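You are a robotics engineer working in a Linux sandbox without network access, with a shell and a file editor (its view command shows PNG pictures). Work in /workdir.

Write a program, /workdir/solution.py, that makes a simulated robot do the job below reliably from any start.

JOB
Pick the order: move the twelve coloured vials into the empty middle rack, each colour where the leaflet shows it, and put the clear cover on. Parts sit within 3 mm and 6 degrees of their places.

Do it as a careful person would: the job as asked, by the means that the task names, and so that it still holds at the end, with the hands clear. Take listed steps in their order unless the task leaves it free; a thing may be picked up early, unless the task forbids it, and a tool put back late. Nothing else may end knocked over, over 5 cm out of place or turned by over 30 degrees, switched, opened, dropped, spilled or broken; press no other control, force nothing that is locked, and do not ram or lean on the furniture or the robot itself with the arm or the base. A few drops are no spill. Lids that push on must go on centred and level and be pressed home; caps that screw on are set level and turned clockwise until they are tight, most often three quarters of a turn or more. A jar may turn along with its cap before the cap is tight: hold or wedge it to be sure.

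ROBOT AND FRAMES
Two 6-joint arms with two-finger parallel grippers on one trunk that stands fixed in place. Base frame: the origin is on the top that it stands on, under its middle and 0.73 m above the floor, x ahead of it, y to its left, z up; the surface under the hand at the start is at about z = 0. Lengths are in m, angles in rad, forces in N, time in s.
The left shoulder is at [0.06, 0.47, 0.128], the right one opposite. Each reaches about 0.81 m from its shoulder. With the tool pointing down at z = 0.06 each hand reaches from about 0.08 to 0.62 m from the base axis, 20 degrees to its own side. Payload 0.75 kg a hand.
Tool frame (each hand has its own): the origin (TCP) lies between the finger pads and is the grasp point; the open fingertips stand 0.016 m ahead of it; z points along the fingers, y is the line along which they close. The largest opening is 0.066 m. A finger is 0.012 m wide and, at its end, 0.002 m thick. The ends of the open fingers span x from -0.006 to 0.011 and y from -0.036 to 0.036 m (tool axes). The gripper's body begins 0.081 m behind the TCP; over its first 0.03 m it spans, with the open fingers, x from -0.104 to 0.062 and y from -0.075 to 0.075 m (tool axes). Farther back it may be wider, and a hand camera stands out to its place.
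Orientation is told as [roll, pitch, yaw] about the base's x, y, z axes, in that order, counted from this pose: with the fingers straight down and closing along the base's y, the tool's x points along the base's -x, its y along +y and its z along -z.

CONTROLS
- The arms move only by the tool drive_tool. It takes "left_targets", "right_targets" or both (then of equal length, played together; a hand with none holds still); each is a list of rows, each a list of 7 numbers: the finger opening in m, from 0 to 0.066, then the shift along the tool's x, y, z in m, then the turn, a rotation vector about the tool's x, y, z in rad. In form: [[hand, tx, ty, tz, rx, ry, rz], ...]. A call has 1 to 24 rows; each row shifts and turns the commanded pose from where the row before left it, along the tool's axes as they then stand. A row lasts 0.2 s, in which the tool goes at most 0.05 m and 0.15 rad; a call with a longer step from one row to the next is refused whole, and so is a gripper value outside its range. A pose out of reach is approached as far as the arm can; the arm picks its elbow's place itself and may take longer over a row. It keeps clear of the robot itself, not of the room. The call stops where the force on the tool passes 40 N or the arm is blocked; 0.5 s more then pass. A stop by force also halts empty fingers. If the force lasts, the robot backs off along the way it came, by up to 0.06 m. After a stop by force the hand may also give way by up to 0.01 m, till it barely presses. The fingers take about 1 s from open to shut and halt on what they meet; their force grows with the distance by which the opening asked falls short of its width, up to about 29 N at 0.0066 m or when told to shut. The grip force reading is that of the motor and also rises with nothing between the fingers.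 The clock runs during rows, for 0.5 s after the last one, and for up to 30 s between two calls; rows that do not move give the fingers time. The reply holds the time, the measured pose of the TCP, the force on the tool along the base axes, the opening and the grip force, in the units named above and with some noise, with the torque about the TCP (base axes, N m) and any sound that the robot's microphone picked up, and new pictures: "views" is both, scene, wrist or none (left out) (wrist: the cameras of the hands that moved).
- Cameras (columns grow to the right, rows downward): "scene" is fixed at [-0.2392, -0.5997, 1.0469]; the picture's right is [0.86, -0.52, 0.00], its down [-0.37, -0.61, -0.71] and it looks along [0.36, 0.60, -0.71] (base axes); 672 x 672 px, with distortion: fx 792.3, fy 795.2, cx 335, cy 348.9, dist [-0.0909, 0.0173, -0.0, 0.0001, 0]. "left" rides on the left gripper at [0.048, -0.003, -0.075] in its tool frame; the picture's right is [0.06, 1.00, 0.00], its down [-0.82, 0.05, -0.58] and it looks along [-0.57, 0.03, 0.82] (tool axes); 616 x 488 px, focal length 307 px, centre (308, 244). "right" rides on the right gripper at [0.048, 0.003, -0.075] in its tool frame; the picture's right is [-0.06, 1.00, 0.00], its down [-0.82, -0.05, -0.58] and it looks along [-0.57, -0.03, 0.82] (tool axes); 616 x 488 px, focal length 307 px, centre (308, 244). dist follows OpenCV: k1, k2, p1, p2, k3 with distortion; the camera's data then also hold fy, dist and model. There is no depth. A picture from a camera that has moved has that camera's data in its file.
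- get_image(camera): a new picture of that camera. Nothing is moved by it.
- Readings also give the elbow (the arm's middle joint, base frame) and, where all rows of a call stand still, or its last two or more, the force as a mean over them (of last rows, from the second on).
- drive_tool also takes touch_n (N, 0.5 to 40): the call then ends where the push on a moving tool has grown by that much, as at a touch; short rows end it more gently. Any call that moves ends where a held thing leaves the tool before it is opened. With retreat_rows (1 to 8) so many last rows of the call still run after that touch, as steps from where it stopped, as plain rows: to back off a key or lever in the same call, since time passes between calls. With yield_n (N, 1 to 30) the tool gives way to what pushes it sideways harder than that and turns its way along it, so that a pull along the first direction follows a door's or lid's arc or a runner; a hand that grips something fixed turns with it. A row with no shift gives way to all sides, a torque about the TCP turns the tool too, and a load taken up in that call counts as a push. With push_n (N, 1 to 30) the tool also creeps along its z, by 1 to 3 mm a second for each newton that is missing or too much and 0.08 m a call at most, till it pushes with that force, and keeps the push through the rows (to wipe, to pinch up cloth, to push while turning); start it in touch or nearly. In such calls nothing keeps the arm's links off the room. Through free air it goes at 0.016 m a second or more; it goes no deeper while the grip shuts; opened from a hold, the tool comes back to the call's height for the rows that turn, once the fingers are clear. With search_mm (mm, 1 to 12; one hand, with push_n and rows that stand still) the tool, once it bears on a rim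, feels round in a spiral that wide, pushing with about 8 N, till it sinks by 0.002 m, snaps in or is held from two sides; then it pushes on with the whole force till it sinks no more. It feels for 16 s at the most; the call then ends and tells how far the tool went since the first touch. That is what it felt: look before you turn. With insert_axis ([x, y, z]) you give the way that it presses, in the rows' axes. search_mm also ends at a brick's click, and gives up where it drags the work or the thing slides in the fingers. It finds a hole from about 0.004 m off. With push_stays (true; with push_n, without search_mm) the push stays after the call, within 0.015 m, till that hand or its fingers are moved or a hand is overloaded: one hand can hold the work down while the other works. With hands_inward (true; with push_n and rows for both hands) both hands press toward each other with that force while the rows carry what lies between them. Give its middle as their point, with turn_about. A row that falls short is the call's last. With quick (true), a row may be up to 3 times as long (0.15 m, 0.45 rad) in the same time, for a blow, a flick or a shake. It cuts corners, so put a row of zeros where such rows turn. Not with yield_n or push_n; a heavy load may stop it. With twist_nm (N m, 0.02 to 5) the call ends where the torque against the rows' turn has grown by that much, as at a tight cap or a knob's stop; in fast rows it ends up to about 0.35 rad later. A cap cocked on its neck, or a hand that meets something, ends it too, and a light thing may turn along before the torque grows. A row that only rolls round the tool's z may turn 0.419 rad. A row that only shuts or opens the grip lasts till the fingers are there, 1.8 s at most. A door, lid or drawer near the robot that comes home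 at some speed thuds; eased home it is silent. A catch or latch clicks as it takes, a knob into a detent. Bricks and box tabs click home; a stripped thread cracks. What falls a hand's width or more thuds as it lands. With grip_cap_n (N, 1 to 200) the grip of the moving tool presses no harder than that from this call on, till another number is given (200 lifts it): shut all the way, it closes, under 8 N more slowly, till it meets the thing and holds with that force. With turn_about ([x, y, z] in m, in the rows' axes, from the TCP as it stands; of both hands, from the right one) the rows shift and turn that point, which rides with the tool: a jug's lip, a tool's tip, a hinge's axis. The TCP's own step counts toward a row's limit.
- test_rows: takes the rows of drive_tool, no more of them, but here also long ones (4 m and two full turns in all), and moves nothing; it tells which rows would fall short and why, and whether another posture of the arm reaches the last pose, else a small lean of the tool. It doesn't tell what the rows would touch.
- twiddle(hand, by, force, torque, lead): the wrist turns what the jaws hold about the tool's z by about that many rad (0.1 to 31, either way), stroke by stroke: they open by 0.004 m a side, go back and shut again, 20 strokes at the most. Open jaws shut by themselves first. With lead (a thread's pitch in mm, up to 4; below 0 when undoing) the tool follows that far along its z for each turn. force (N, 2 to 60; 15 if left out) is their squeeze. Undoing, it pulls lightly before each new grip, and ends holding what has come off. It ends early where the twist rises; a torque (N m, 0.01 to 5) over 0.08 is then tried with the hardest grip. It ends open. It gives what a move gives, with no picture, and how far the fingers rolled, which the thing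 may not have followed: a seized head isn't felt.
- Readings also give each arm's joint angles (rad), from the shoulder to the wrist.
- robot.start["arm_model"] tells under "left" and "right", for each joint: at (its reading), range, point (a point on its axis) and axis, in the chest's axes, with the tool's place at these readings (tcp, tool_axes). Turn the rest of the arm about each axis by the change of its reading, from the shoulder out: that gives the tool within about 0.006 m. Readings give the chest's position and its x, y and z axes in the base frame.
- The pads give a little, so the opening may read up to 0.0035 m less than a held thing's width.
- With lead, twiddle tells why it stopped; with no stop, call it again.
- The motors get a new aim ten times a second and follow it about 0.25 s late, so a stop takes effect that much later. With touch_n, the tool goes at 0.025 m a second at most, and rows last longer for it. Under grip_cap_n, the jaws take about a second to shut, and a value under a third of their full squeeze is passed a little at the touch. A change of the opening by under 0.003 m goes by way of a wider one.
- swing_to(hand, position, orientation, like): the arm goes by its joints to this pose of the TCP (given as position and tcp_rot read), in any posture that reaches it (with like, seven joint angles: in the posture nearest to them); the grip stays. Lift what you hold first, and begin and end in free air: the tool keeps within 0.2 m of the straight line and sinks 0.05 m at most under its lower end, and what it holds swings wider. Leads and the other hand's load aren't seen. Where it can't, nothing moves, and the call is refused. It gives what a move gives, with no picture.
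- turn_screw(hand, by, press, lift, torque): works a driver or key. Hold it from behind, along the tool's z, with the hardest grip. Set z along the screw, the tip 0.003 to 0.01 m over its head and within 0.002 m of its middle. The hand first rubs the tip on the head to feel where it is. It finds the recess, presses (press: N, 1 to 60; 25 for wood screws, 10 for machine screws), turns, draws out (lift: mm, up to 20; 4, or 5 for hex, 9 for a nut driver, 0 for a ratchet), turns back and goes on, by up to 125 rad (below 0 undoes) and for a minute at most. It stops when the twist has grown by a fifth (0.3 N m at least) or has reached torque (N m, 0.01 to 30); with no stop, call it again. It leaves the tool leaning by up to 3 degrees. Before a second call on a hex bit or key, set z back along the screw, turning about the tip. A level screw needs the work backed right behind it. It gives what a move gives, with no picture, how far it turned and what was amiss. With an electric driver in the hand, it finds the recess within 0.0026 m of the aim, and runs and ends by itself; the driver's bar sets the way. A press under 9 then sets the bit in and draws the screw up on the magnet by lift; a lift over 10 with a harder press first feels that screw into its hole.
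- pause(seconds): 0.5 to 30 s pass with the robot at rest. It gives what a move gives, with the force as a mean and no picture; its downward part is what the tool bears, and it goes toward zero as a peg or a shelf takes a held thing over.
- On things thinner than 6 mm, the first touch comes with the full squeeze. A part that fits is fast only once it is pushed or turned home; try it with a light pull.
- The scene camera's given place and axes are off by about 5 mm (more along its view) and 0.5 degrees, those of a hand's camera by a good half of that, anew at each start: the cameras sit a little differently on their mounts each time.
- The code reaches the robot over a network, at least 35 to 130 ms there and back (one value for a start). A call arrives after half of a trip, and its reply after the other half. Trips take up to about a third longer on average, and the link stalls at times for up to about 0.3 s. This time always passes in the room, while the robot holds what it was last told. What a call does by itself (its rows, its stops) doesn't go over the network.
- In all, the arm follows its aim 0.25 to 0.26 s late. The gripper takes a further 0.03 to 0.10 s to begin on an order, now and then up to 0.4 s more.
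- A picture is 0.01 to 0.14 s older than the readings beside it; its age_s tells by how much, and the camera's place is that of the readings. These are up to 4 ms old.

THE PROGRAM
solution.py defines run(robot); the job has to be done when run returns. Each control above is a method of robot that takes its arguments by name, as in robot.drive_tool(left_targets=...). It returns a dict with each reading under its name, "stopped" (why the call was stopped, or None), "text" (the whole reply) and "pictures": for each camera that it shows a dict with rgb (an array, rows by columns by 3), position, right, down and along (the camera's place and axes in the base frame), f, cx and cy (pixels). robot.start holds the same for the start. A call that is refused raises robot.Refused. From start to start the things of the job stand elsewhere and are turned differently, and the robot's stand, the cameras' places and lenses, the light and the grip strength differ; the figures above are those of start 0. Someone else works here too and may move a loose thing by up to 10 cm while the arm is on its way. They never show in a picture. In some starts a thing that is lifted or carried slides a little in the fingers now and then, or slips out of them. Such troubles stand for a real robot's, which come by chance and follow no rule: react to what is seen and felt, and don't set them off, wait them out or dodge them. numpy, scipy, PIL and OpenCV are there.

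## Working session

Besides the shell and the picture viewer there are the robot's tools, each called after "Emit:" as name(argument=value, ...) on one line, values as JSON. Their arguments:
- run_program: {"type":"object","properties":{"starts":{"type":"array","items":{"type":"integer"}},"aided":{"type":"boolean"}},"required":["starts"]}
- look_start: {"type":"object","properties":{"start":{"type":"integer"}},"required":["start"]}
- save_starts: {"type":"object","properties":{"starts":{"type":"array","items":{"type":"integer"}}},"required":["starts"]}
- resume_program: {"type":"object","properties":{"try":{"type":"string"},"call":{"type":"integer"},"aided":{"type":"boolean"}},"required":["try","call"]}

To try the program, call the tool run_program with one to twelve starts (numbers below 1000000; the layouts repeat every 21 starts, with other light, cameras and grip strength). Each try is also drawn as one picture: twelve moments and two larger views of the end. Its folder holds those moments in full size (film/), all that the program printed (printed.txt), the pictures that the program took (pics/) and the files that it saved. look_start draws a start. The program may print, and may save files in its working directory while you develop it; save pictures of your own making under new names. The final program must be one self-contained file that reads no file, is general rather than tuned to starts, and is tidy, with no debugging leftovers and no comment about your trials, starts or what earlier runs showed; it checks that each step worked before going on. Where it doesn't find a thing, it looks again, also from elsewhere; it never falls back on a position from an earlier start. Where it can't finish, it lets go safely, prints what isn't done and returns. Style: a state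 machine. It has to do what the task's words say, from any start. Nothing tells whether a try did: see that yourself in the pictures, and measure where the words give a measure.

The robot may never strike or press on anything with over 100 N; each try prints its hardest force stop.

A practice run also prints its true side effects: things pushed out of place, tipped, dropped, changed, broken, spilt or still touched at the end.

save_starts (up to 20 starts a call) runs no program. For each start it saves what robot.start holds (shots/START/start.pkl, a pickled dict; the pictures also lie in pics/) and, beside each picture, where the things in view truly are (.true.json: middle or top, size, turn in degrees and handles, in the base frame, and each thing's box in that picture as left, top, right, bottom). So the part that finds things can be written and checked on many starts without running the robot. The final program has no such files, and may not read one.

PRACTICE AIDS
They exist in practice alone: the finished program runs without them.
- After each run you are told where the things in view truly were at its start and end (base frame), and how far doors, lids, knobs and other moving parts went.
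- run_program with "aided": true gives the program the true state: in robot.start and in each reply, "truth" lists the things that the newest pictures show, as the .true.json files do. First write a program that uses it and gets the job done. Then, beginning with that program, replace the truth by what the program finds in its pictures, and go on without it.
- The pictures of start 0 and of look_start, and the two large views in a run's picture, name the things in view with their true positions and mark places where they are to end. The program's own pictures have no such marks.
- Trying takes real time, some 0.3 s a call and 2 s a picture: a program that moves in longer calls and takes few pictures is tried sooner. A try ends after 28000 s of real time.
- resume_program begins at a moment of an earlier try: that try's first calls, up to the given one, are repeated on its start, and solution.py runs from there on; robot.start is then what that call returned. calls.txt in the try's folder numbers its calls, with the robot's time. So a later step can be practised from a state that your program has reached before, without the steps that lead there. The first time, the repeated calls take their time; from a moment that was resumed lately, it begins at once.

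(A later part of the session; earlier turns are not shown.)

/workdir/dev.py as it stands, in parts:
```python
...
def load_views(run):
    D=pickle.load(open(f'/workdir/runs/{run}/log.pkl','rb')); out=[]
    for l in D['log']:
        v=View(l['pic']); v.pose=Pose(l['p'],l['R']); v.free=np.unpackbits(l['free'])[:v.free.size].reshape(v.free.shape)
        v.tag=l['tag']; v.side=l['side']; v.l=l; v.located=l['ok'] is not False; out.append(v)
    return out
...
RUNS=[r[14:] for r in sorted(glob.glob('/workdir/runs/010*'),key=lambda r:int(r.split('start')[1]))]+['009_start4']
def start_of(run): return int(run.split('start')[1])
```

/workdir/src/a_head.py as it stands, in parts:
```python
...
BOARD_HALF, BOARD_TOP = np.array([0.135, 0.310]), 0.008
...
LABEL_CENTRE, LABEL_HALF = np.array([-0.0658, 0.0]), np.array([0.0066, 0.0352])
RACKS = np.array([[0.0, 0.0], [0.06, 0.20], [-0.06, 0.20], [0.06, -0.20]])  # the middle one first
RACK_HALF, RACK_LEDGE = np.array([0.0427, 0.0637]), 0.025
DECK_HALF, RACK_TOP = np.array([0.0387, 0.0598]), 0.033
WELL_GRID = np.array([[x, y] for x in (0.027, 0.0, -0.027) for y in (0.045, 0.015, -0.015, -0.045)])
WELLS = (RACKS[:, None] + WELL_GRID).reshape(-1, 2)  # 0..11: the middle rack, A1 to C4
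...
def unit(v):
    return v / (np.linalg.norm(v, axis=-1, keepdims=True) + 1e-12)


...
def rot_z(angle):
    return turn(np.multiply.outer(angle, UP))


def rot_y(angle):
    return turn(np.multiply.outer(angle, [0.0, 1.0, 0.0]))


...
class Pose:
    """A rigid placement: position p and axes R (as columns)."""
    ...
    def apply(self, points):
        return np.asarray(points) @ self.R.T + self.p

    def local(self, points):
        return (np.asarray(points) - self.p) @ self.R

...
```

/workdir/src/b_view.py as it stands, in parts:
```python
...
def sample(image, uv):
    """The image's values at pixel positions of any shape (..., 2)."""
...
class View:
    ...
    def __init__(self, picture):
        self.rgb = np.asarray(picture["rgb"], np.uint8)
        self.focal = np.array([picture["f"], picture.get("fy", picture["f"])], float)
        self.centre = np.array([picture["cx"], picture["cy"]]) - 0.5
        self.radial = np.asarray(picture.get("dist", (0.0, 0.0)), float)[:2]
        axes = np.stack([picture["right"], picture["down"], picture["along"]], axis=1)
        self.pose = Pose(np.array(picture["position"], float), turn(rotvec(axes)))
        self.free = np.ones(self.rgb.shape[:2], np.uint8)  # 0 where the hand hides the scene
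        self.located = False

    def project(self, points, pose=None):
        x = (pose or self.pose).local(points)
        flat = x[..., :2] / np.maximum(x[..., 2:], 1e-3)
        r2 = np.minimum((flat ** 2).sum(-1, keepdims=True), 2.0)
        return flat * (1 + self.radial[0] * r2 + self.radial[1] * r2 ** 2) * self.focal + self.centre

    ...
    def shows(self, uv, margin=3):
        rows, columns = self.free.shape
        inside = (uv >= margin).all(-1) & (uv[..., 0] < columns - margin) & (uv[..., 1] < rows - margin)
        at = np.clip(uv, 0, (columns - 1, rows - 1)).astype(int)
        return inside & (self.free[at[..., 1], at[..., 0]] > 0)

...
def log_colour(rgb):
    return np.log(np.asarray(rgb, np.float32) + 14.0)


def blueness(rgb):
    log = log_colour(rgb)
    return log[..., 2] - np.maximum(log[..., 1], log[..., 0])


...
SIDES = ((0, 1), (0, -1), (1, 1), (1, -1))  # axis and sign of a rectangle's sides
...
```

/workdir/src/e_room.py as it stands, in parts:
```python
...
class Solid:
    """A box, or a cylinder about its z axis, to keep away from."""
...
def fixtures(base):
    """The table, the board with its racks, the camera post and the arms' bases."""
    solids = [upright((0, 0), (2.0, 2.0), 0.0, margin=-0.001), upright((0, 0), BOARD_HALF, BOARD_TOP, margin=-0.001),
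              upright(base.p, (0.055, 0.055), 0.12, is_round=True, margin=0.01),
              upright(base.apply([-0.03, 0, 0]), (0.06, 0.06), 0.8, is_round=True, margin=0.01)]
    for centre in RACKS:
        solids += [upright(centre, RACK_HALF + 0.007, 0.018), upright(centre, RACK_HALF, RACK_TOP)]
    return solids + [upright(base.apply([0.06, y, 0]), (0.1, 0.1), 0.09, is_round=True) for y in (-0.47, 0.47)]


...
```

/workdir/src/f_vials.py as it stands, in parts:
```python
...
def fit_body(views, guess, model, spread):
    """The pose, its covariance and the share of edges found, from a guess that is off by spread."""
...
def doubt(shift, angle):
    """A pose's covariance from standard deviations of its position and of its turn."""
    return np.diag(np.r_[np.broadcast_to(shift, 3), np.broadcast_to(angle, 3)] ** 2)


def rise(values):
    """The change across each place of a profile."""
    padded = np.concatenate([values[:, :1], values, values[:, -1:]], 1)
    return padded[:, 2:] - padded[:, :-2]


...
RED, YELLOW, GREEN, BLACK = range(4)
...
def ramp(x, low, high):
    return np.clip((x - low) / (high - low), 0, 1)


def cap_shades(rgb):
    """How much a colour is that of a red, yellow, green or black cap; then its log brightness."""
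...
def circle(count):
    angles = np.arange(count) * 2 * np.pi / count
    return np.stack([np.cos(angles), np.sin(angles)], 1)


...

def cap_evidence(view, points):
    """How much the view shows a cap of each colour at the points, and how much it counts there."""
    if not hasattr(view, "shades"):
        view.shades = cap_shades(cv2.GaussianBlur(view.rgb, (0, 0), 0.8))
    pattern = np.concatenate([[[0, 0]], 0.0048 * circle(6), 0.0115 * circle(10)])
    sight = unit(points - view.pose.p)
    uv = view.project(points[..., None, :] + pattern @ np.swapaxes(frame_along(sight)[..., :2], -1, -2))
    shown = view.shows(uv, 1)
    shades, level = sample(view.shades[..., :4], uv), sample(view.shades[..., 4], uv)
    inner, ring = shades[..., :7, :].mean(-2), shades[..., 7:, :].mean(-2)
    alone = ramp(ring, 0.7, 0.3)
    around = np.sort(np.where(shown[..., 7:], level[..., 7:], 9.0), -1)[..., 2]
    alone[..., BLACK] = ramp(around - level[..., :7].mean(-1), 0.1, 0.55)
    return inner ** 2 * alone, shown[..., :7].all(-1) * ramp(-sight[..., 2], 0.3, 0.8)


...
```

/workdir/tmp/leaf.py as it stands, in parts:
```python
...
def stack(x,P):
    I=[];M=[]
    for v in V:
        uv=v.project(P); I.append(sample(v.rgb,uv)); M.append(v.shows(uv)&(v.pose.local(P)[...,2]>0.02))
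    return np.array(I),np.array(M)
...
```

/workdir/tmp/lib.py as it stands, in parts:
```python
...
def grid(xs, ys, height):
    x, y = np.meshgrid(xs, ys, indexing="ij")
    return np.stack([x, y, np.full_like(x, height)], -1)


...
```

View /workdir/tmp/a.png

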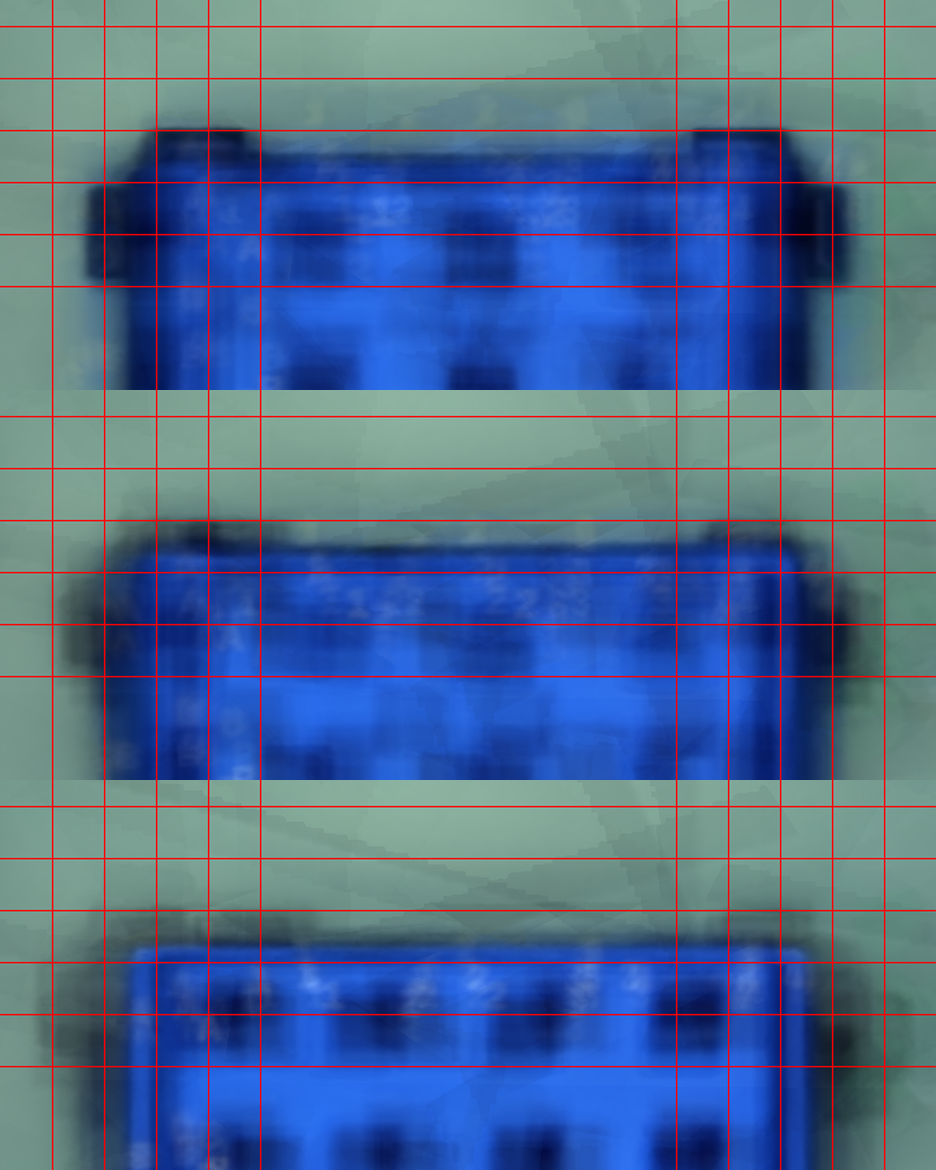

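```bash
cd /workdir && cat > src/g_leaflet.py <<'EOF'


# ----------------------------------------------------------------------------------------------
# The leaflet and the towel. The leaflet's pose is that of its plan of the rack ("from above"),
# with x up the page, y to the left and z out of the page.
# ----------------------------------------------------------------------------------------------
LEAFLET_SLOPE, PLAN_HEIGHT, PLAN_SCALE = np.radians(60.0), 0.061, 1.07
PLAN_HALF, PLAN_DOTS = RACK_HALF * PLAN_SCALE, np.c_[WELL_GRID * PLAN_SCALE, np.zeros(12)]
PAGE_CENTRE, PAGE_HALF = np.array([0.083, 0.127, -0.05]), (0.152, 0.212, 0.05)


def rectangle_pieces(half, height, counts, inset=0.003):
    """Pieces of a level rectangle's sides: both ends and a point outside."""
    pieces = []
    for axis, sign in SIDES:
        cuts = np.linspace(-1, 1, counts[axis] + 1) * (half[1 - axis] - inset)
        piece = np.full((counts[axis], 3, 3), float(height))
        piece[:, :, axis] = sign * (half[axis] + np.array([0, 0, 0.002]))
        piece[:, :, 1 - axis] = np.stack([cuts[:-1], cuts[1:], cuts[:-1]], 1)
        pieces.append(piece)
    return np.concatenate(pieces)


@dataclass
class Leaflet:
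    pose: Pose

    def solid(self):
        return Solid(Pose(self.pose.apply(PAGE_CENTRE), self.pose.R), PAGE_HALF, margin=0.001)

    @staticmethod
    def edges(pose, eye):
        pieces = rectangle_pieces(PLAN_HALF, 0.0, (10, 7))
        return pieces, np.zeros(len(pieces), int)

    @staticmethod
    def strengths(colours, kind):
        sharp = rise(log_colour(colours[..., 0]))
        return sharp / 0.5 * ramp(np.roll(blueness(colours), 3, axis=1), 0.1, 0.3), rise(colours[..., 0])

    def read(self, views):
        """The colour for each well of the middle rack, or None where the views leave a doubt."""
        dots = self.pose.apply(PLAN_DOTS[:, None] + np.c_[0.002 * circle(6), np.zeros(6)])
        votes, count = np.zeros((12, 4)), np.zeros(12)
        for view in views:
            uv = view.project(dots)
            shown = view.shows(uv).all(1) & (self.pose.local(view.pose.p)[2] > 0.4 * np.linalg.norm(view.pose.p - self.pose.p))
            shades = cap_shades(sample(view.rgb, uv).mean(1))[:, :4]
            shades[:, BLACK] *= 1 - shades[:, :3].max(1)
            votes, count = votes + shades * shown[:, None], count + shown
        ranked = np.sort(votes, 1)
        self.debug = votes / count[:, None]
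        return votes.argmax(1) if (ranked[:, -1] > 1.5 * ranked[:, -2] + 0.2 * count + 0.3).all() else None


def find_leaflet(views):
    between = np.c_[WELL_GRID[WELL_GRID[:, 1] > -0.04] - (0, 0.015), np.zeros(9)] * PLAN_SCALE
    inside, outside = (rectangle_pieces(PLAN_HALF + out, 0.0, (4, 3), -0.002 + out)[:, :2].mean(1) for out in (-0.005, 0.005))
    pattern = np.concatenate([between, inside, PLAN_DOTS, outside])
    is_blue = np.arange(len(pattern)) < len(between) + len(inside)
    places = grid(np.arange(0.17, 0.32, 0.004), np.arange(-0.3, 0.15, 0.004), PLAN_HEIGHT).reshape(-1, 3)
    masks, best = [ramp(blueness(cv2.blur(view.rgb, (3, 3))), 0.2, 0.4) for view in views], (0.45, None)
    for yaw in np.radians([-12, -6, 0, 6, 12]):
        axes = rot_z(yaw) @ rot_y(-LEAFLET_SLOPE)
        points, blue, count = places[:, None] + pattern @ axes.T, 0, 0.3
        for view, mask in zip(views, masks):
            uv = view.project(points)
            shown = view.shows(uv)
            blue, count = blue + sample(mask, uv) * shown, count + shown
        score = (blue / count)[:, is_blue].mean(1) - (blue / count)[:, ~is_blue].mean(1)
        if score.max() > best[0]:
            best = (score.max(), Pose(places[score.argmax()], axes))
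    if best[1] is None:
        return None
    pose, _, share = fit_body(views, best[1], Leaflet, doubt([0.004, 0.003, 0.003], [0.01, 0.03, 0.04]))
    find_leaflet.debug = (best[0], share)
    return Leaflet(pose) if share > 0.4 else None


def find_towel(views):
    """Solids around whatever is yellow and much larger than a cap."""
    cell, solids = 0.005, []
    masks = [cv2.morphologyEx(cap_shades(view.rgb)[..., YELLOW], cv2.MORPH_CLOSE, np.ones((9, 9))) for view in views]
    for height in (0.01, 0.03, 0.05, 0.07):
        points = grid(np.arange(-0.35, 0.35, cell), np.arange(-0.7, 0.7, cell), height)
        yellow = count = 0
        for view, mask in zip(views, masks):
            uv = view.project(points)
            shown = view.shows(uv) & (unit(view.pose.p - points)[..., 2] > 0.45)
            yellow, count = yellow + (sample(mask, uv) > 0.4) * shown, count + shown
        filled = cv2.morphologyEx(((yellow > 0.75 * count) & (count >= 2)).astype(np.uint8), cv2.MORPH_OPEN, np.ones((5, 5)))
        for contour in cv2.findContours(filled, cv2.RETR_EXTERNAL, cv2.CHAIN_APPROX_SIMPLE)[0]:
            centre, size, angle = cv2.minAreaRect(np.float32(points[contour[:, 0, 1], contour[:, 0, 0], :2]))
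            solids.append(Solid(Pose(np.r_[centre, height], rot_z(np.radians(angle))),
                                (size[0] / 2 + 0.015, size[1] / 2 + 0.015, 0.015)))
    return solids
EOF
python3 - <<'EOF'
p='/workdir/src/f_vials.py'; s=open(p).read()
s=s.replace('''def cap_evidence(view, points):
    """How much the view shows a cap of each colour at the points, and how much it counts there."""
    if not hasattr(view, "shades"):
        view.shades = cap_shades(cv2.GaussianBlur(view.rgb, (0, 0), 0.8))
''','''def shade_map(view):
    """The view's cap shades, without the board's black clips and yellow label."""
    shades = cap_shades(cv2.GaussianBlur(view.rgb, (0, 0), 0.8))
    corners = np.array(list(itertools.product((-1, 1), repeat=3)))
    patches = [(YELLOW, np.r_[LABEL_CENTRE, BOARD_TOP] + corners * np.r_[LABEL_HALF + 0.001, 0])]
    for rack, (centre, half), sign in itertools.product(RACKS, CLIPS, corners[::2, :2]):
        patches.append((BLACK, np.r_[rack + sign * centre, BOARD_TOP + 0.003] + corners * np.r_[half, 0.003]))
    for colour, points in patches:
        if view.pose.local(points)[:, 2].min() > 0.02:
            patch = np.zeros(view.free.shape, np.uint8)
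            cv2.fillConvexPoly(patch, cv2.convexHull(np.rint(view.project(points)).astype(np.int32)), 1)
            shades[patch > 0, colour] = 0
    return np.ascontiguousarray(shades[..., :4]), np.ascontiguousarray(shades[..., 4])


def cap_evidence(view, points):
    """How much the view shows a cap of each colour at the points, and how much it counts there."""
    if view.shades is None:
        view.shades = shade_map(view)
''')
s=s.replace("shades, level = sample(view.shades[..., :4], uv), sample(view.shades[..., 4], uv)","shades, level = (sample(image, uv) for image in view.shades)")
open(p,'w').write(s)
p='/workdir/src/b_view.py'; s=open(p).read()
s=s.replace("        self.located = False\n\n","        self.located, self.shades = False, None\n\n",1)
open(p,'w').write(s)
p='/workdir/src/a_head.py'; s=open(p).read()
s=s.replace("WELL_GRID =","CLIPS = (((0.0465, 0.0515), (0.0035, 0.0095)), ((0.0305, 0.0675), (0.0095, 0.0035)))  # centre, half size\nWELL_GRID =",1)
open(p,'w').write(s)
p='/workdir/src/e_room.py'; s=open(p).read()
s=s.replace("RACK_HALF + 0.007, 0.018)","RACK_HALF + 0.007, 0.015, margin=0.0)")
open(p,'w').write(s)
EOF
cat > tmp/fl.py <<'EOF'
import sys; sys.path.insert(0,'/workdir')
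from dev import *
for run in RUNS:
    V=[v for v in load_views(run) if v.tag=='survey']; t=time.time()
    L=find_leaflet(V); t1=time.time()
    if L is None: print(run,'none'); continue
    r=L.read(V); d=np.sort(L.debug,1)
    T=find_towel(V)
    print(run,L.pose.p*1000,np.degrees(Rotation.from_matrix(L.pose.R).as_euler('xyz')),np.array(find_leaflet.debug),None if r is None else ''.join('RYGK'[i] for i in r),d[:,-1].min().round(2),d[:,-2].max().round(2),round(t1-t,1),round(time.time()-t1,1))
    if start_of(run)<8: print('   ',[((s.pose.p*1000).round().tolist(),np.round(np.array(s.half[:2])*1000).tolist()) for s in T])
EOF
python3 tmp/fl.py
```

```text
010_start0 [225.92 -65.88  60.49] [  0.29 -58.74   1.6 ] [0.86 0.93] RYGRGKRYYGKK 0.8 0.2 1.0 0.4
    [([-56.0, -415.0, 10.0], [69.0, 80.0]), ([-60.0, -405.0, 30.0], [65.0, 70.0]), ([-65.0, -405.0, 50.0], [60.0, 70.0]), ([-61.0, -415.0, 70.0], [52.0, 63.0])]
010_start2 [214.76 -73.2   60.44] [ -0.2  -58.83   1.49] [0.86 0.89] RYGRGKRYYGKK 0.83 0.17 1.1 0.4
    [([-62.0, -394.0, 10.0], [71.0, 55.0]), ([-40.0, -382.0, 30.0], [43.0, 45.0]), ([-97.0, -402.0, 30.0], [28.0, 27.0]), ([-45.0, -382.0, 50.0], [37.0, 40.0]), ([-58.0, -377.0, 70.0], [32.0, 33.0])]
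010_start7 [198.7  -71.26  59.53] [ -0.32 -59.22  -1.34] [0.87 0.98] RYGRGKRYYGKK 0.75 0.09 1.1 0.3
    [([-42.0, -397.0, 10.0], [58.0, 55.0]), ([-68.0, -490.0, 10.0], [55.0, 33.0]), ([-43.0, -387.0, 30.0], [47.0, 48.0]), ([-47.0, -375.0, 50.0], [35.0, 38.0]), ([-58.0, -373.0, 70.0], [27.0, 27.0])]
010_start8 [210.54 -81.97  61.34] [  0.98 -59.42  -1.92] [0.86 0.91] RYGRGKRYYGKK 0.8 0.2 1.1 0.4
010_start10 [204.57 -76.97  61.18] [  0.24 -59.3    0.3 ] [0.84 0.95] RYGRGKRYYGKK 1.0 0.0 1.2 0.4
010_start11 [ 195.94 -156.6    61.06] [  0.19 -59.68   0.46] [0.89 0.96] RYGRGKRYYGKK 0.8 0.2 1.2 0.4
010_start14 [207.58 -88.44  61.03] [  0.24 -59.88  -0.75] [0.85 0.93] RYGRGKRYYGKK 0.75 0.25 1.1 0.3
010_start15 [ 223.67 -132.58   60.39] [ -0.28 -58.97   2.32] [0.78 0.94] RYGRGKRYYGKK 0.67 0.25 1.1 0.4
010_start16 [ 225.2  -153.64   60.69] [ -0.27 -59.59   2.36] [0.84 0.95] RYGRGKRYYGKK 0.8 0.2 1.1 0.4
010_start17 [ 214.85 -116.97   61.32] [  0.13 -60.35   0.18] [0.83 0.89] RYGRGKRYYGKK 0.8 0.2 1.2 0.4
010_start19 [219.64 -77.72  61.07] [ -0.37 -60.22   2.6 ] [0.91 0.96] RYGRGKRYYGKK 0.8 0.2 1.2 0.4
010_start20 [213.96 -71.48  60.96] [  0.02 -59.79   0.9 ] [0.88 0.93] RYGRGKRYYGKK 0.8 0.2 1.1 0.4
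009_start4 [ 196.28 -143.89   60.85] [  0.13 -58.61  -0.17] [0.87 0.97] RYGRGKRYYGKK 0.89 0.0 1.3 0.4
    [([-52.0, -447.0, 10.0], [70.0, 112.0]), ([-78.0, -505.0, 30.0], [35.0, 28.0]), ([-55.0, -402.0, 30.0], [62.0, 72.0]), ([-55.0, -398.0, 50.0], [52.0, 60.0]), ([-55.0, -392.0, 70.0], [42.0, 45.0])]
```

```bash
cd /workdir && ls && wc -l src/* exp/* && cat src/a_head.py src/b_view.py
```

```text
build.py
dev.py
exp
pics
runs
shots
solution.py
src
start0
tmp
tools.py
   73 src/a_head.py
  242 src/b_view.py
  245 src/c_arm.py
   36 src/d_board.py
  132 src/e_room.py
  291 src/f_vials.py
   96 src/g_leaflet.py
   34 exp/base.py
   36 exp/e1.py
   39 exp/e2.py
   28 exp/e3.py
   45 exp/e4.py
   66 exp/e5.py
   43 exp/e6.py
   47 exp/h.py
   22 exp/kin.py
 1475 total
import itertools
from dataclasses import dataclass, field

import cv2
import numpy as np
from scipy.optimize import linear_sum_assignment
from scipy.spatial.transform import Rotation

# ----------------------------------------------------------------------------------------------
# Sizes (m). The world frame is the picking board's: origin on the table under the middle rack,
# x towards the leaflet, z up.
# ----------------------------------------------------------------------------------------------
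UP = np.array([0.0, 0.0, 1.0])
BOARD_HALF, BOARD_TOP = np.array([0.135, 0.310]), 0.008
MAT_HALF = np.array([0.130, 0.305])
LABEL_CENTRE, LABEL_HALF = np.array([-0.0658, 0.0]), np.array([0.0066, 0.0352])
RACKS = np.array([[0.0, 0.0], [0.06, 0.20], [-0.06, 0.20], [0.06, -0.20]])  # the middle one first
RACK_HALF, RACK_LEDGE = np.array([0.0427, 0.0637]), 0.025
DECK_HALF, RACK_TOP = np.array([0.0387, 0.0598]), 0.033
CLIPS = (((0.0465, 0.0515), (0.0035, 0.0095)), ((0.0305, 0.0675), (0.0095, 0.0035)))  # centre, half size
WELL_GRID = np.array([[x, y] for x in (0.027, 0.0, -0.027) for y in (0.045, 0.015, -0.015, -0.045)])
WELLS = (RACKS[:, None] + WELL_GRID).reshape(-1, 2)  # 0..11: the middle rack, A1 to C4
WELL_HALF, WELL_CHAMFER, WELL_FLOOR = 0.0063, 0.0015, 0.011
VIAL_LENGTH, CAP_LENGTH, CAP_RADIUS, TUBE_RADIUS = 0.048, 0.014, 0.0065, 0.0055


def unit(v):
    return v / (np.linalg.norm(v, axis=-1, keepdims=True) + 1e-12)


def turn(rotvec):
    return Rotation.from_rotvec(rotvec).as_matrix()


def rotvec(matrix):
    return Rotation.from_matrix(matrix).as_rotvec()


def rot_z(angle):
    return turn(np.multiply.outer(angle, UP))


def rot_y(angle):
    return turn(np.multiply.outer(angle, [0.0, 1.0, 0.0]))


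@dataclass
class Pose:
    """A rigid placement: position p and axes R (as columns)."""
    p: np.ndarray
    R: np.ndarray

    def __matmul__(self, other):
        return Pose(self.p + self.R @ other.p, self.R @ other.R)

    def inverse(self):
        return Pose(-self.R.T @ self.p, self.R.T)

    def apply(self, points):
        return np.asarray(points) @ self.R.T + self.p

    def local(self, points):
        return (np.asarray(points) - self.p) @ self.R

    def shifted(self, shift):
        return Pose(self.p + shift, self.R)

    def nudged(self, step):
        """Shifted by step[:3] and turned on the spot by step[3:], both in the outer axes."""
        return Pose(self.p + step[:3], turn(step[3:]) @ self.R)

    def step_to(self, other):
        return np.r_[other.p - self.p, rotvec(other.R @ self.R.T)]


# ----------------------------------------------------------------------------------------------
# Pictures and edges
# ----------------------------------------------------------------------------------------------
def sample(image, uv):
    """The image's values at pixel positions of any shape (..., 2)."""
    flat = np.ascontiguousarray(uv, np.float32).reshape(-1, 2)
    count = len(flat)
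    flat = np.concatenate([flat, np.zeros((1024 - count % 1024, 2), np.float32)])
    values = cv2.remap(image, flat.reshape(-1, 1024, 2), None, cv2.INTER_LINEAR,
                       borderMode=cv2.BORDER_REPLICATE)
    return values.reshape(-1, *image.shape[2:])[:count].reshape(uv.shape[:-1] + image.shape[2:])


class View:
    """A picture, its lens and the camera's pose."""

    def __init__(self, picture):
        self.rgb = np.asarray(picture["rgb"], np.uint8)
        self.focal = np.array([picture["f"], picture.get("fy", picture["f"])], float)
        self.centre = np.array([picture["cx"], picture["cy"]]) - 0.5
        self.radial = np.asarray(picture.get("dist", (0.0, 0.0)), float)[:2]
        axes = np.stack([picture["right"], picture["down"], picture["along"]], axis=1)
        self.pose = Pose(np.array(picture["position"], float), turn(rotvec(axes)))
        self.free = np.ones(self.rgb.shape[:2], np.uint8)  # 0 where the hand hides the scene
        self.located, self.shades = False, None

    def project(self, points, pose=None):
        x = (pose or self.pose).local(points)
        flat = x[..., :2] / np.maximum(x[..., 2:], 1e-3)
        r2 = np.minimum((flat ** 2).sum(-1, keepdims=True), 2.0)
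        return flat * (1 + self.radial[0] * r2 + self.radial[1] * r2 ** 2) * self.focal + self.centre

    def ray(self, uv):
        flat = (np.asarray(uv, float) - self.centre) / self.focal
        r2 = (flat ** 2).sum(-1, keepdims=True)
        flat = flat / (1 + self.radial[0] * r2 + self.radial[1] * r2 ** 2)
        return unit(np.concatenate([flat, np.ones_like(r2)], -1)) @ self.pose.R.T

    def on_level(self, uv, height):
        ray = self.ray(uv)
        return self.pose.p + ray * (height - self.pose.p[2]) / np.minimum(ray[..., 2:], -1e-3)

    def shows(self, uv, margin=3):
        rows, columns = self.free.shape
        inside = (uv >= margin).all(-1) & (uv[..., 0] < columns - margin) & (uv[..., 1] < rows - margin)
        at = np.clip(uv, 0, (columns - 1, rows - 1)).astype(int)
        return inside & (self.free[at[..., 1], at[..., 0]] > 0)

    def hide(self, points, margin):
        """Marks what lies behind a convex body as hidden."""
        hull = cv2.convexHull(np.clip(self.project(points), -3000, 3000).astype(np.int32))
        cv2.fillConvexPoly(self.free, hull, 0)
        cv2.polylines(self.free, [hull], True, 0, 2 * margin + 1)

    def pixel_jacobian(self, points):
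        """How the points' pixels move as the camera is nudged: (n, 2, 6)."""
        base = self.project(points)
        return np.stack([self.project(points, self.pose.nudged(1e-6 * e)) - base for e in np.eye(6)], -1) / 1e-6


def log_colour(rgb):
    return np.log(np.asarray(rgb, np.float32) + 14.0)


def blueness(rgb):
    log = log_colour(rgb)
    return log[..., 2] - np.maximum(log[..., 1], log[..., 0])


def greenness(rgb):
    return log_colour(rgb) @ np.float32([-0.5, 1.0, -0.5])


def edge_profiles(image, a, b, normal, reach, along=5):
    """Values across each pixel segment a-b, from -reach to reach along its normal."""
    middle = a[:, None] + np.linspace(0.1, 0.9, along)[:, None] * (b - a)[:, None]
    grid = middle[:, None] + np.arange(-reach, reach + 1)[:, None, None] * normal[:, None, None]
    return sample(image, grid).mean(2)


def peak_offsets(strength, sharp):
    """Per row, the best peak of strength: its sub-pixel offset from the middle (by sharp) and height."""
    rows = np.arange(len(strength))
    at = strength[:, 2:-2].argmax(1) + 2
    height = strength[rows, at]
    at += sharp[rows[:, None], at[:, None] + [-1, 0, 1]].argmax(1) - 1
    left, top, right = (sharp[rows, at + k] for k in (-1, 0, 1))
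    fine = np.clip(0.5 * (left - right) / np.minimum(left - 2 * top + right, -1e-6), -0.7, 0.7)
    return at + fine - (strength.shape[1] - 1) / 2, height


def outward_normals(a, b, outside):
    direction = unit(b - a)
    normal = np.stack([-direction[:, 1], direction[:, 0]], 1)
    return normal * np.sign(((outside - a) * normal).sum(1, keepdims=True))


def robust_step(jacobian, offsets, weights, information, pull, scale):
    """Least squares jacobian @ step = offsets that ignores outliers, drawn towards pull by a prior."""
    step = np.zeros(jacobian.shape[1])
    for width in (3 * scale, 2 * scale, scale, scale):
        w = weights / (1 + ((offsets - jacobian @ step) / width) ** 2) ** 2
        gained = jacobian.T * w @ jacobian
        step = np.linalg.solve(gained + information, jacobian.T @ (w * offsets) + information @ pull)
    return step, gained


# ----------------------------------------------------------------------------------------------
# Where a camera is, from the edges of the racks and the board
# ----------------------------------------------------------------------------------------------
OUTLINE, WELL_RIM, MAT_EDGE, LABEL_EDGE = ALL_EDGES = range(4)
SIDES = ((0, 1), (0, -1), (1, 1), (1, -1))  # axis and sign of a rectangle's sides


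def board_edges(eye):
    """Short pieces of the edges seen from eye: both ends, a point outside, and the kind."""
    pieces = []

    def add(centre, axis, sign, out, height, half, count, kind):
        piece = np.zeros((count, 10))
        cuts = np.linspace(-half, half, count + 1) + centre[1 - axis]
        piece[:, [axis, 3 + axis, 6 + axis]] = centre[axis] + sign * np.array([out, out, out + 0.003])
        piece[:, [1 - axis, 4 - axis, 7 - axis]] = np.stack([cuts[:-1], cuts[1:], cuts[:-1]], 1)
        piece[:, [2, 5, 8, 9]] = height, height, height, kind
        pieces.append(piece)

    for axis, sign in SIDES:
        def bearing(centre, out, height):
            return (out - sign * (eye[axis] - centre[axis])) / (eye[2] - height)

        for centre in RACKS:
            out, height, half = max(
                (DECK_HALF[axis], RACK_TOP - 0.0003, DECK_HALF[1 - axis] - 0.003),
                (RACK_HALF[axis], RACK_LEDGE, DECK_HALF[1 - axis] - 0.003),
                (RACK_HALF[axis], BOARD_TOP, RACK_HALF[1 - axis] - 0.024),
                key=lambda edge: bearing(centre, edge[0], edge[1]))
            add(centre, axis, sign, out, height, half, round(half / 0.005), OUTLINE)
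        for centre in WELLS:
            out, height = min((WELL_HALF, RACK_TOP - WELL_CHAMFER), (WELL_HALF + WELL_CHAMFER, RACK_TOP),
                              key=lambda edge: bearing(centre, *edge))
            add(centre, axis, sign, out, height, 0.0055, 1, WELL_RIM)
        add((0, 0), axis, sign, MAT_HALF[axis], BOARD_TOP + 0.0003, MAT_HALF[1 - axis] - 0.008,
            round(MAT_HALF[1 - axis] / 0.01), MAT_EDGE)
        add(LABEL_CENTRE, axis, sign, LABEL_HALF[axis], BOARD_TOP, LABEL_HALF[1 - axis] - 0.001,
            round(LABEL_HALF[1 - axis] / 0.006), LABEL_EDGE)
    pieces = np.concatenate(pieces)
    return pieces[:, 0:3], pieces[:, 3:6], pieces[:, 6:9], pieces[:, 9].astype(int)


def edge_strengths(colours, kind):
    """How much each step along the colour profiles looks like an edge of its kind, and its sharp form."""
    def fall(values, gap):
        padded = np.pad(values, ((0, 0), (gap, gap)), "edge")
        return padded[:, :-2 * gap] - padded[:, 2 * gap:]

    blue, green, light = blueness(colours), greenness(colours), log_colour(colours[..., 2])
    inside, outside = np.roll(blue, 2, axis=1), np.roll(blue, -2, axis=1)
    warm = log_colour(colours[..., 0]) - light
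    plain_blue = colours[..., 2] - colours[..., 1]
    strengths = (fall(blue, 1) / 0.3 * np.clip((inside - 0.15) / 0.2, 0, 1) * np.clip((0.6 - outside) / 0.2, 0, 1),
                 -fall(light, 1) / 0.4 * np.clip((outside - 0.2) / 0.2, 0, 1) * np.clip((inside - 0.25) / 0.2, 0, 1),
                 fall(green, 1) / 0.1 * np.clip((np.roll(green, 2, axis=1) - 0.03) / 0.05, 0, 1),
                 fall(warm, 1) / 0.3 * np.clip((np.roll(warm, 2, axis=1) - 0.15) / 0.2, 0, 1))
    sharps = (fall(plain_blue, 1), -fall(colours[..., 2], 1), fall(colours @ [-0.5, 1.0, -0.5], 1),
              fall(colours[..., 0] - colours[..., 2], 1))
    return np.choose(kind[:, None], strengths), np.choose(kind[:, None], sharps)


def behind_vials(eye, points, vials):
    """Whether the points are hidden from eye by the upright vials at (x, y, top)."""
    hidden = np.zeros(len(points), bool)
    for x, y, top in vials:
        far = (eye[:2] - points[:, :2]) * np.clip((top - points[:, 2:]) / (eye[2] - points[:, 2:]), 0, 1)
        to = np.array([x, y]) - points[:, :2]
        share = np.clip((to * far).sum(1) / ((far ** 2).sum(1) + 1e-12), 0, 1)
        hidden |= np.linalg.norm(to - share[:, None] * far, axis=1) < CAP_RADIUS + 0.001
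    return hidden


def measure_edges(view, image, reach, vials, kinds):
    a3, b3, outside, kind = board_edges(view.pose.p)
    a, b, middle = view.project(a3), view.project(b3), (a3 + b3) / 2
    normal = outward_normals(a, b, view.project(outside))
    use = np.isin(kind, kinds) & (view.pose.local(middle)[:, 2] > 0.03) & (np.linalg.norm(b - a, axis=1) > 4)
    for end, side in itertools.product((a, b), (-3, 3)):
        use &= view.shows(end + side * normal, 1)
    use[use] = ~behind_vials(view.pose.p, middle[use], vials)
    colours = edge_profiles(image, a[use], b[use], normal[use], reach + 2)
    strength, sharp = edge_strengths(colours, kind[use])
    jacobian = np.einsum("ni,nij->nj", normal[use], view.pixel_jacobian(middle[use]))
    return strength, sharp, jacobian, kind[use], middle[use]


def locate_camera(view, spread, vials=()):
    """Corrects view.pose, given as off by the covariance spread. Returns the information gained or None."""
    guess, image = view.pose, view.rgb.astype(np.float32)
    information = np.linalg.inv(spread)
    strength, _, jacobian, _, _ = measure_edges(view, image, 2, vials, ALL_EDGES)
    if len(jacobian) < 10:
        return None
    reach = int(np.clip(3 * np.percentile(np.sqrt(((jacobian @ spread) * jacobian).sum(1)), 80), 6, 70))
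    kinds = (OUTLINE, MAT_EDGE, LABEL_EDGE) if reach > 14 else ALL_EDGES
    strength, _, jacobian, _, _ = measure_edges(view, image, reach, vials, kinds)
    view.pose = view.pose.nudged(best_nudge(np.clip(strength, 0, 1), jacobian, spread))
    for reach, scale in ((8, 3.0), (5, 1.5), (3, 0.9), (3, 0.7)):
        strength, sharp, jacobian, kind, middle = measure_edges(view, image, reach, vials, ALL_EDGES)
        near = 1 - 0.5 * np.linspace(-1, 1, strength.shape[1]) ** 2
        offsets, height = peak_offsets(np.minimum(strength, 1 + 0.1 * strength) * near, sharp)
        weights = np.clip(2 * height - 0.5, 0, 1) * np.where(kind == MAT_EDGE, 0.5, 1.5)
        step, gained = robust_step(jacobian, offsets, weights, information, view.pose.step_to(guess), scale)
        view.pose = view.pose.nudged(step)
    agree = (weights > 0.2) & (np.abs(offsets - jacobian @ step) < 1.0)
    view.debug = (middle, kind, offsets - jacobian @ step, weights, agree)
    view.located = bool(agree.sum() >= 10 and agree.mean() > 0.3)
    if not view.located:
        view.pose = guess
    return gained if view.located else None


def best_nudge(strength, jacobian, spread):
    """The step, likely under spread, that puts most edges on strong places: a random search that narrows."""
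    if len(strength) == 0:
        return np.zeros(len(spread))
    rng, root = np.random.default_rng(0), np.linalg.cholesky(spread)
    moves, rows = jacobian @ root, np.arange(len(strength))
    half = strength.shape[1] // 2
    pool, blur = np.zeros((1, len(spread))), max(half / 9, 1.2)
    scatter = np.eye(len(spread))
    while blur > 1:
        wide = cv2.GaussianBlur(cv2.dilate(strength.astype(np.float32), np.ones((1, int(blur) * 2 + 1))), (0, 1), blur / 2)
        wide[:, [0, -1]] = 0.1
        tries = np.repeat(pool, 3000 // len(pool), axis=0)
        tries = np.concatenate([pool, tries + rng.standard_normal(tries.shape) @ scatter.T])
        at = np.clip(np.rint(tries @ moves.T).astype(int) + half, 0, 2 * half)
        score = wide[rows, at].sum(1) - 0.3 * (tries ** 2).sum(1)
        pool = tries[np.argsort(-score)[:30]]
        scatter = np.linalg.cholesky(np.linalg.inv(
            moves.T @ moves / (len(moves) * (0.4 * blur) ** 2) + 4 * np.eye(len(spread))))
        blur *= 0.7
    return root @ pool[0]
```

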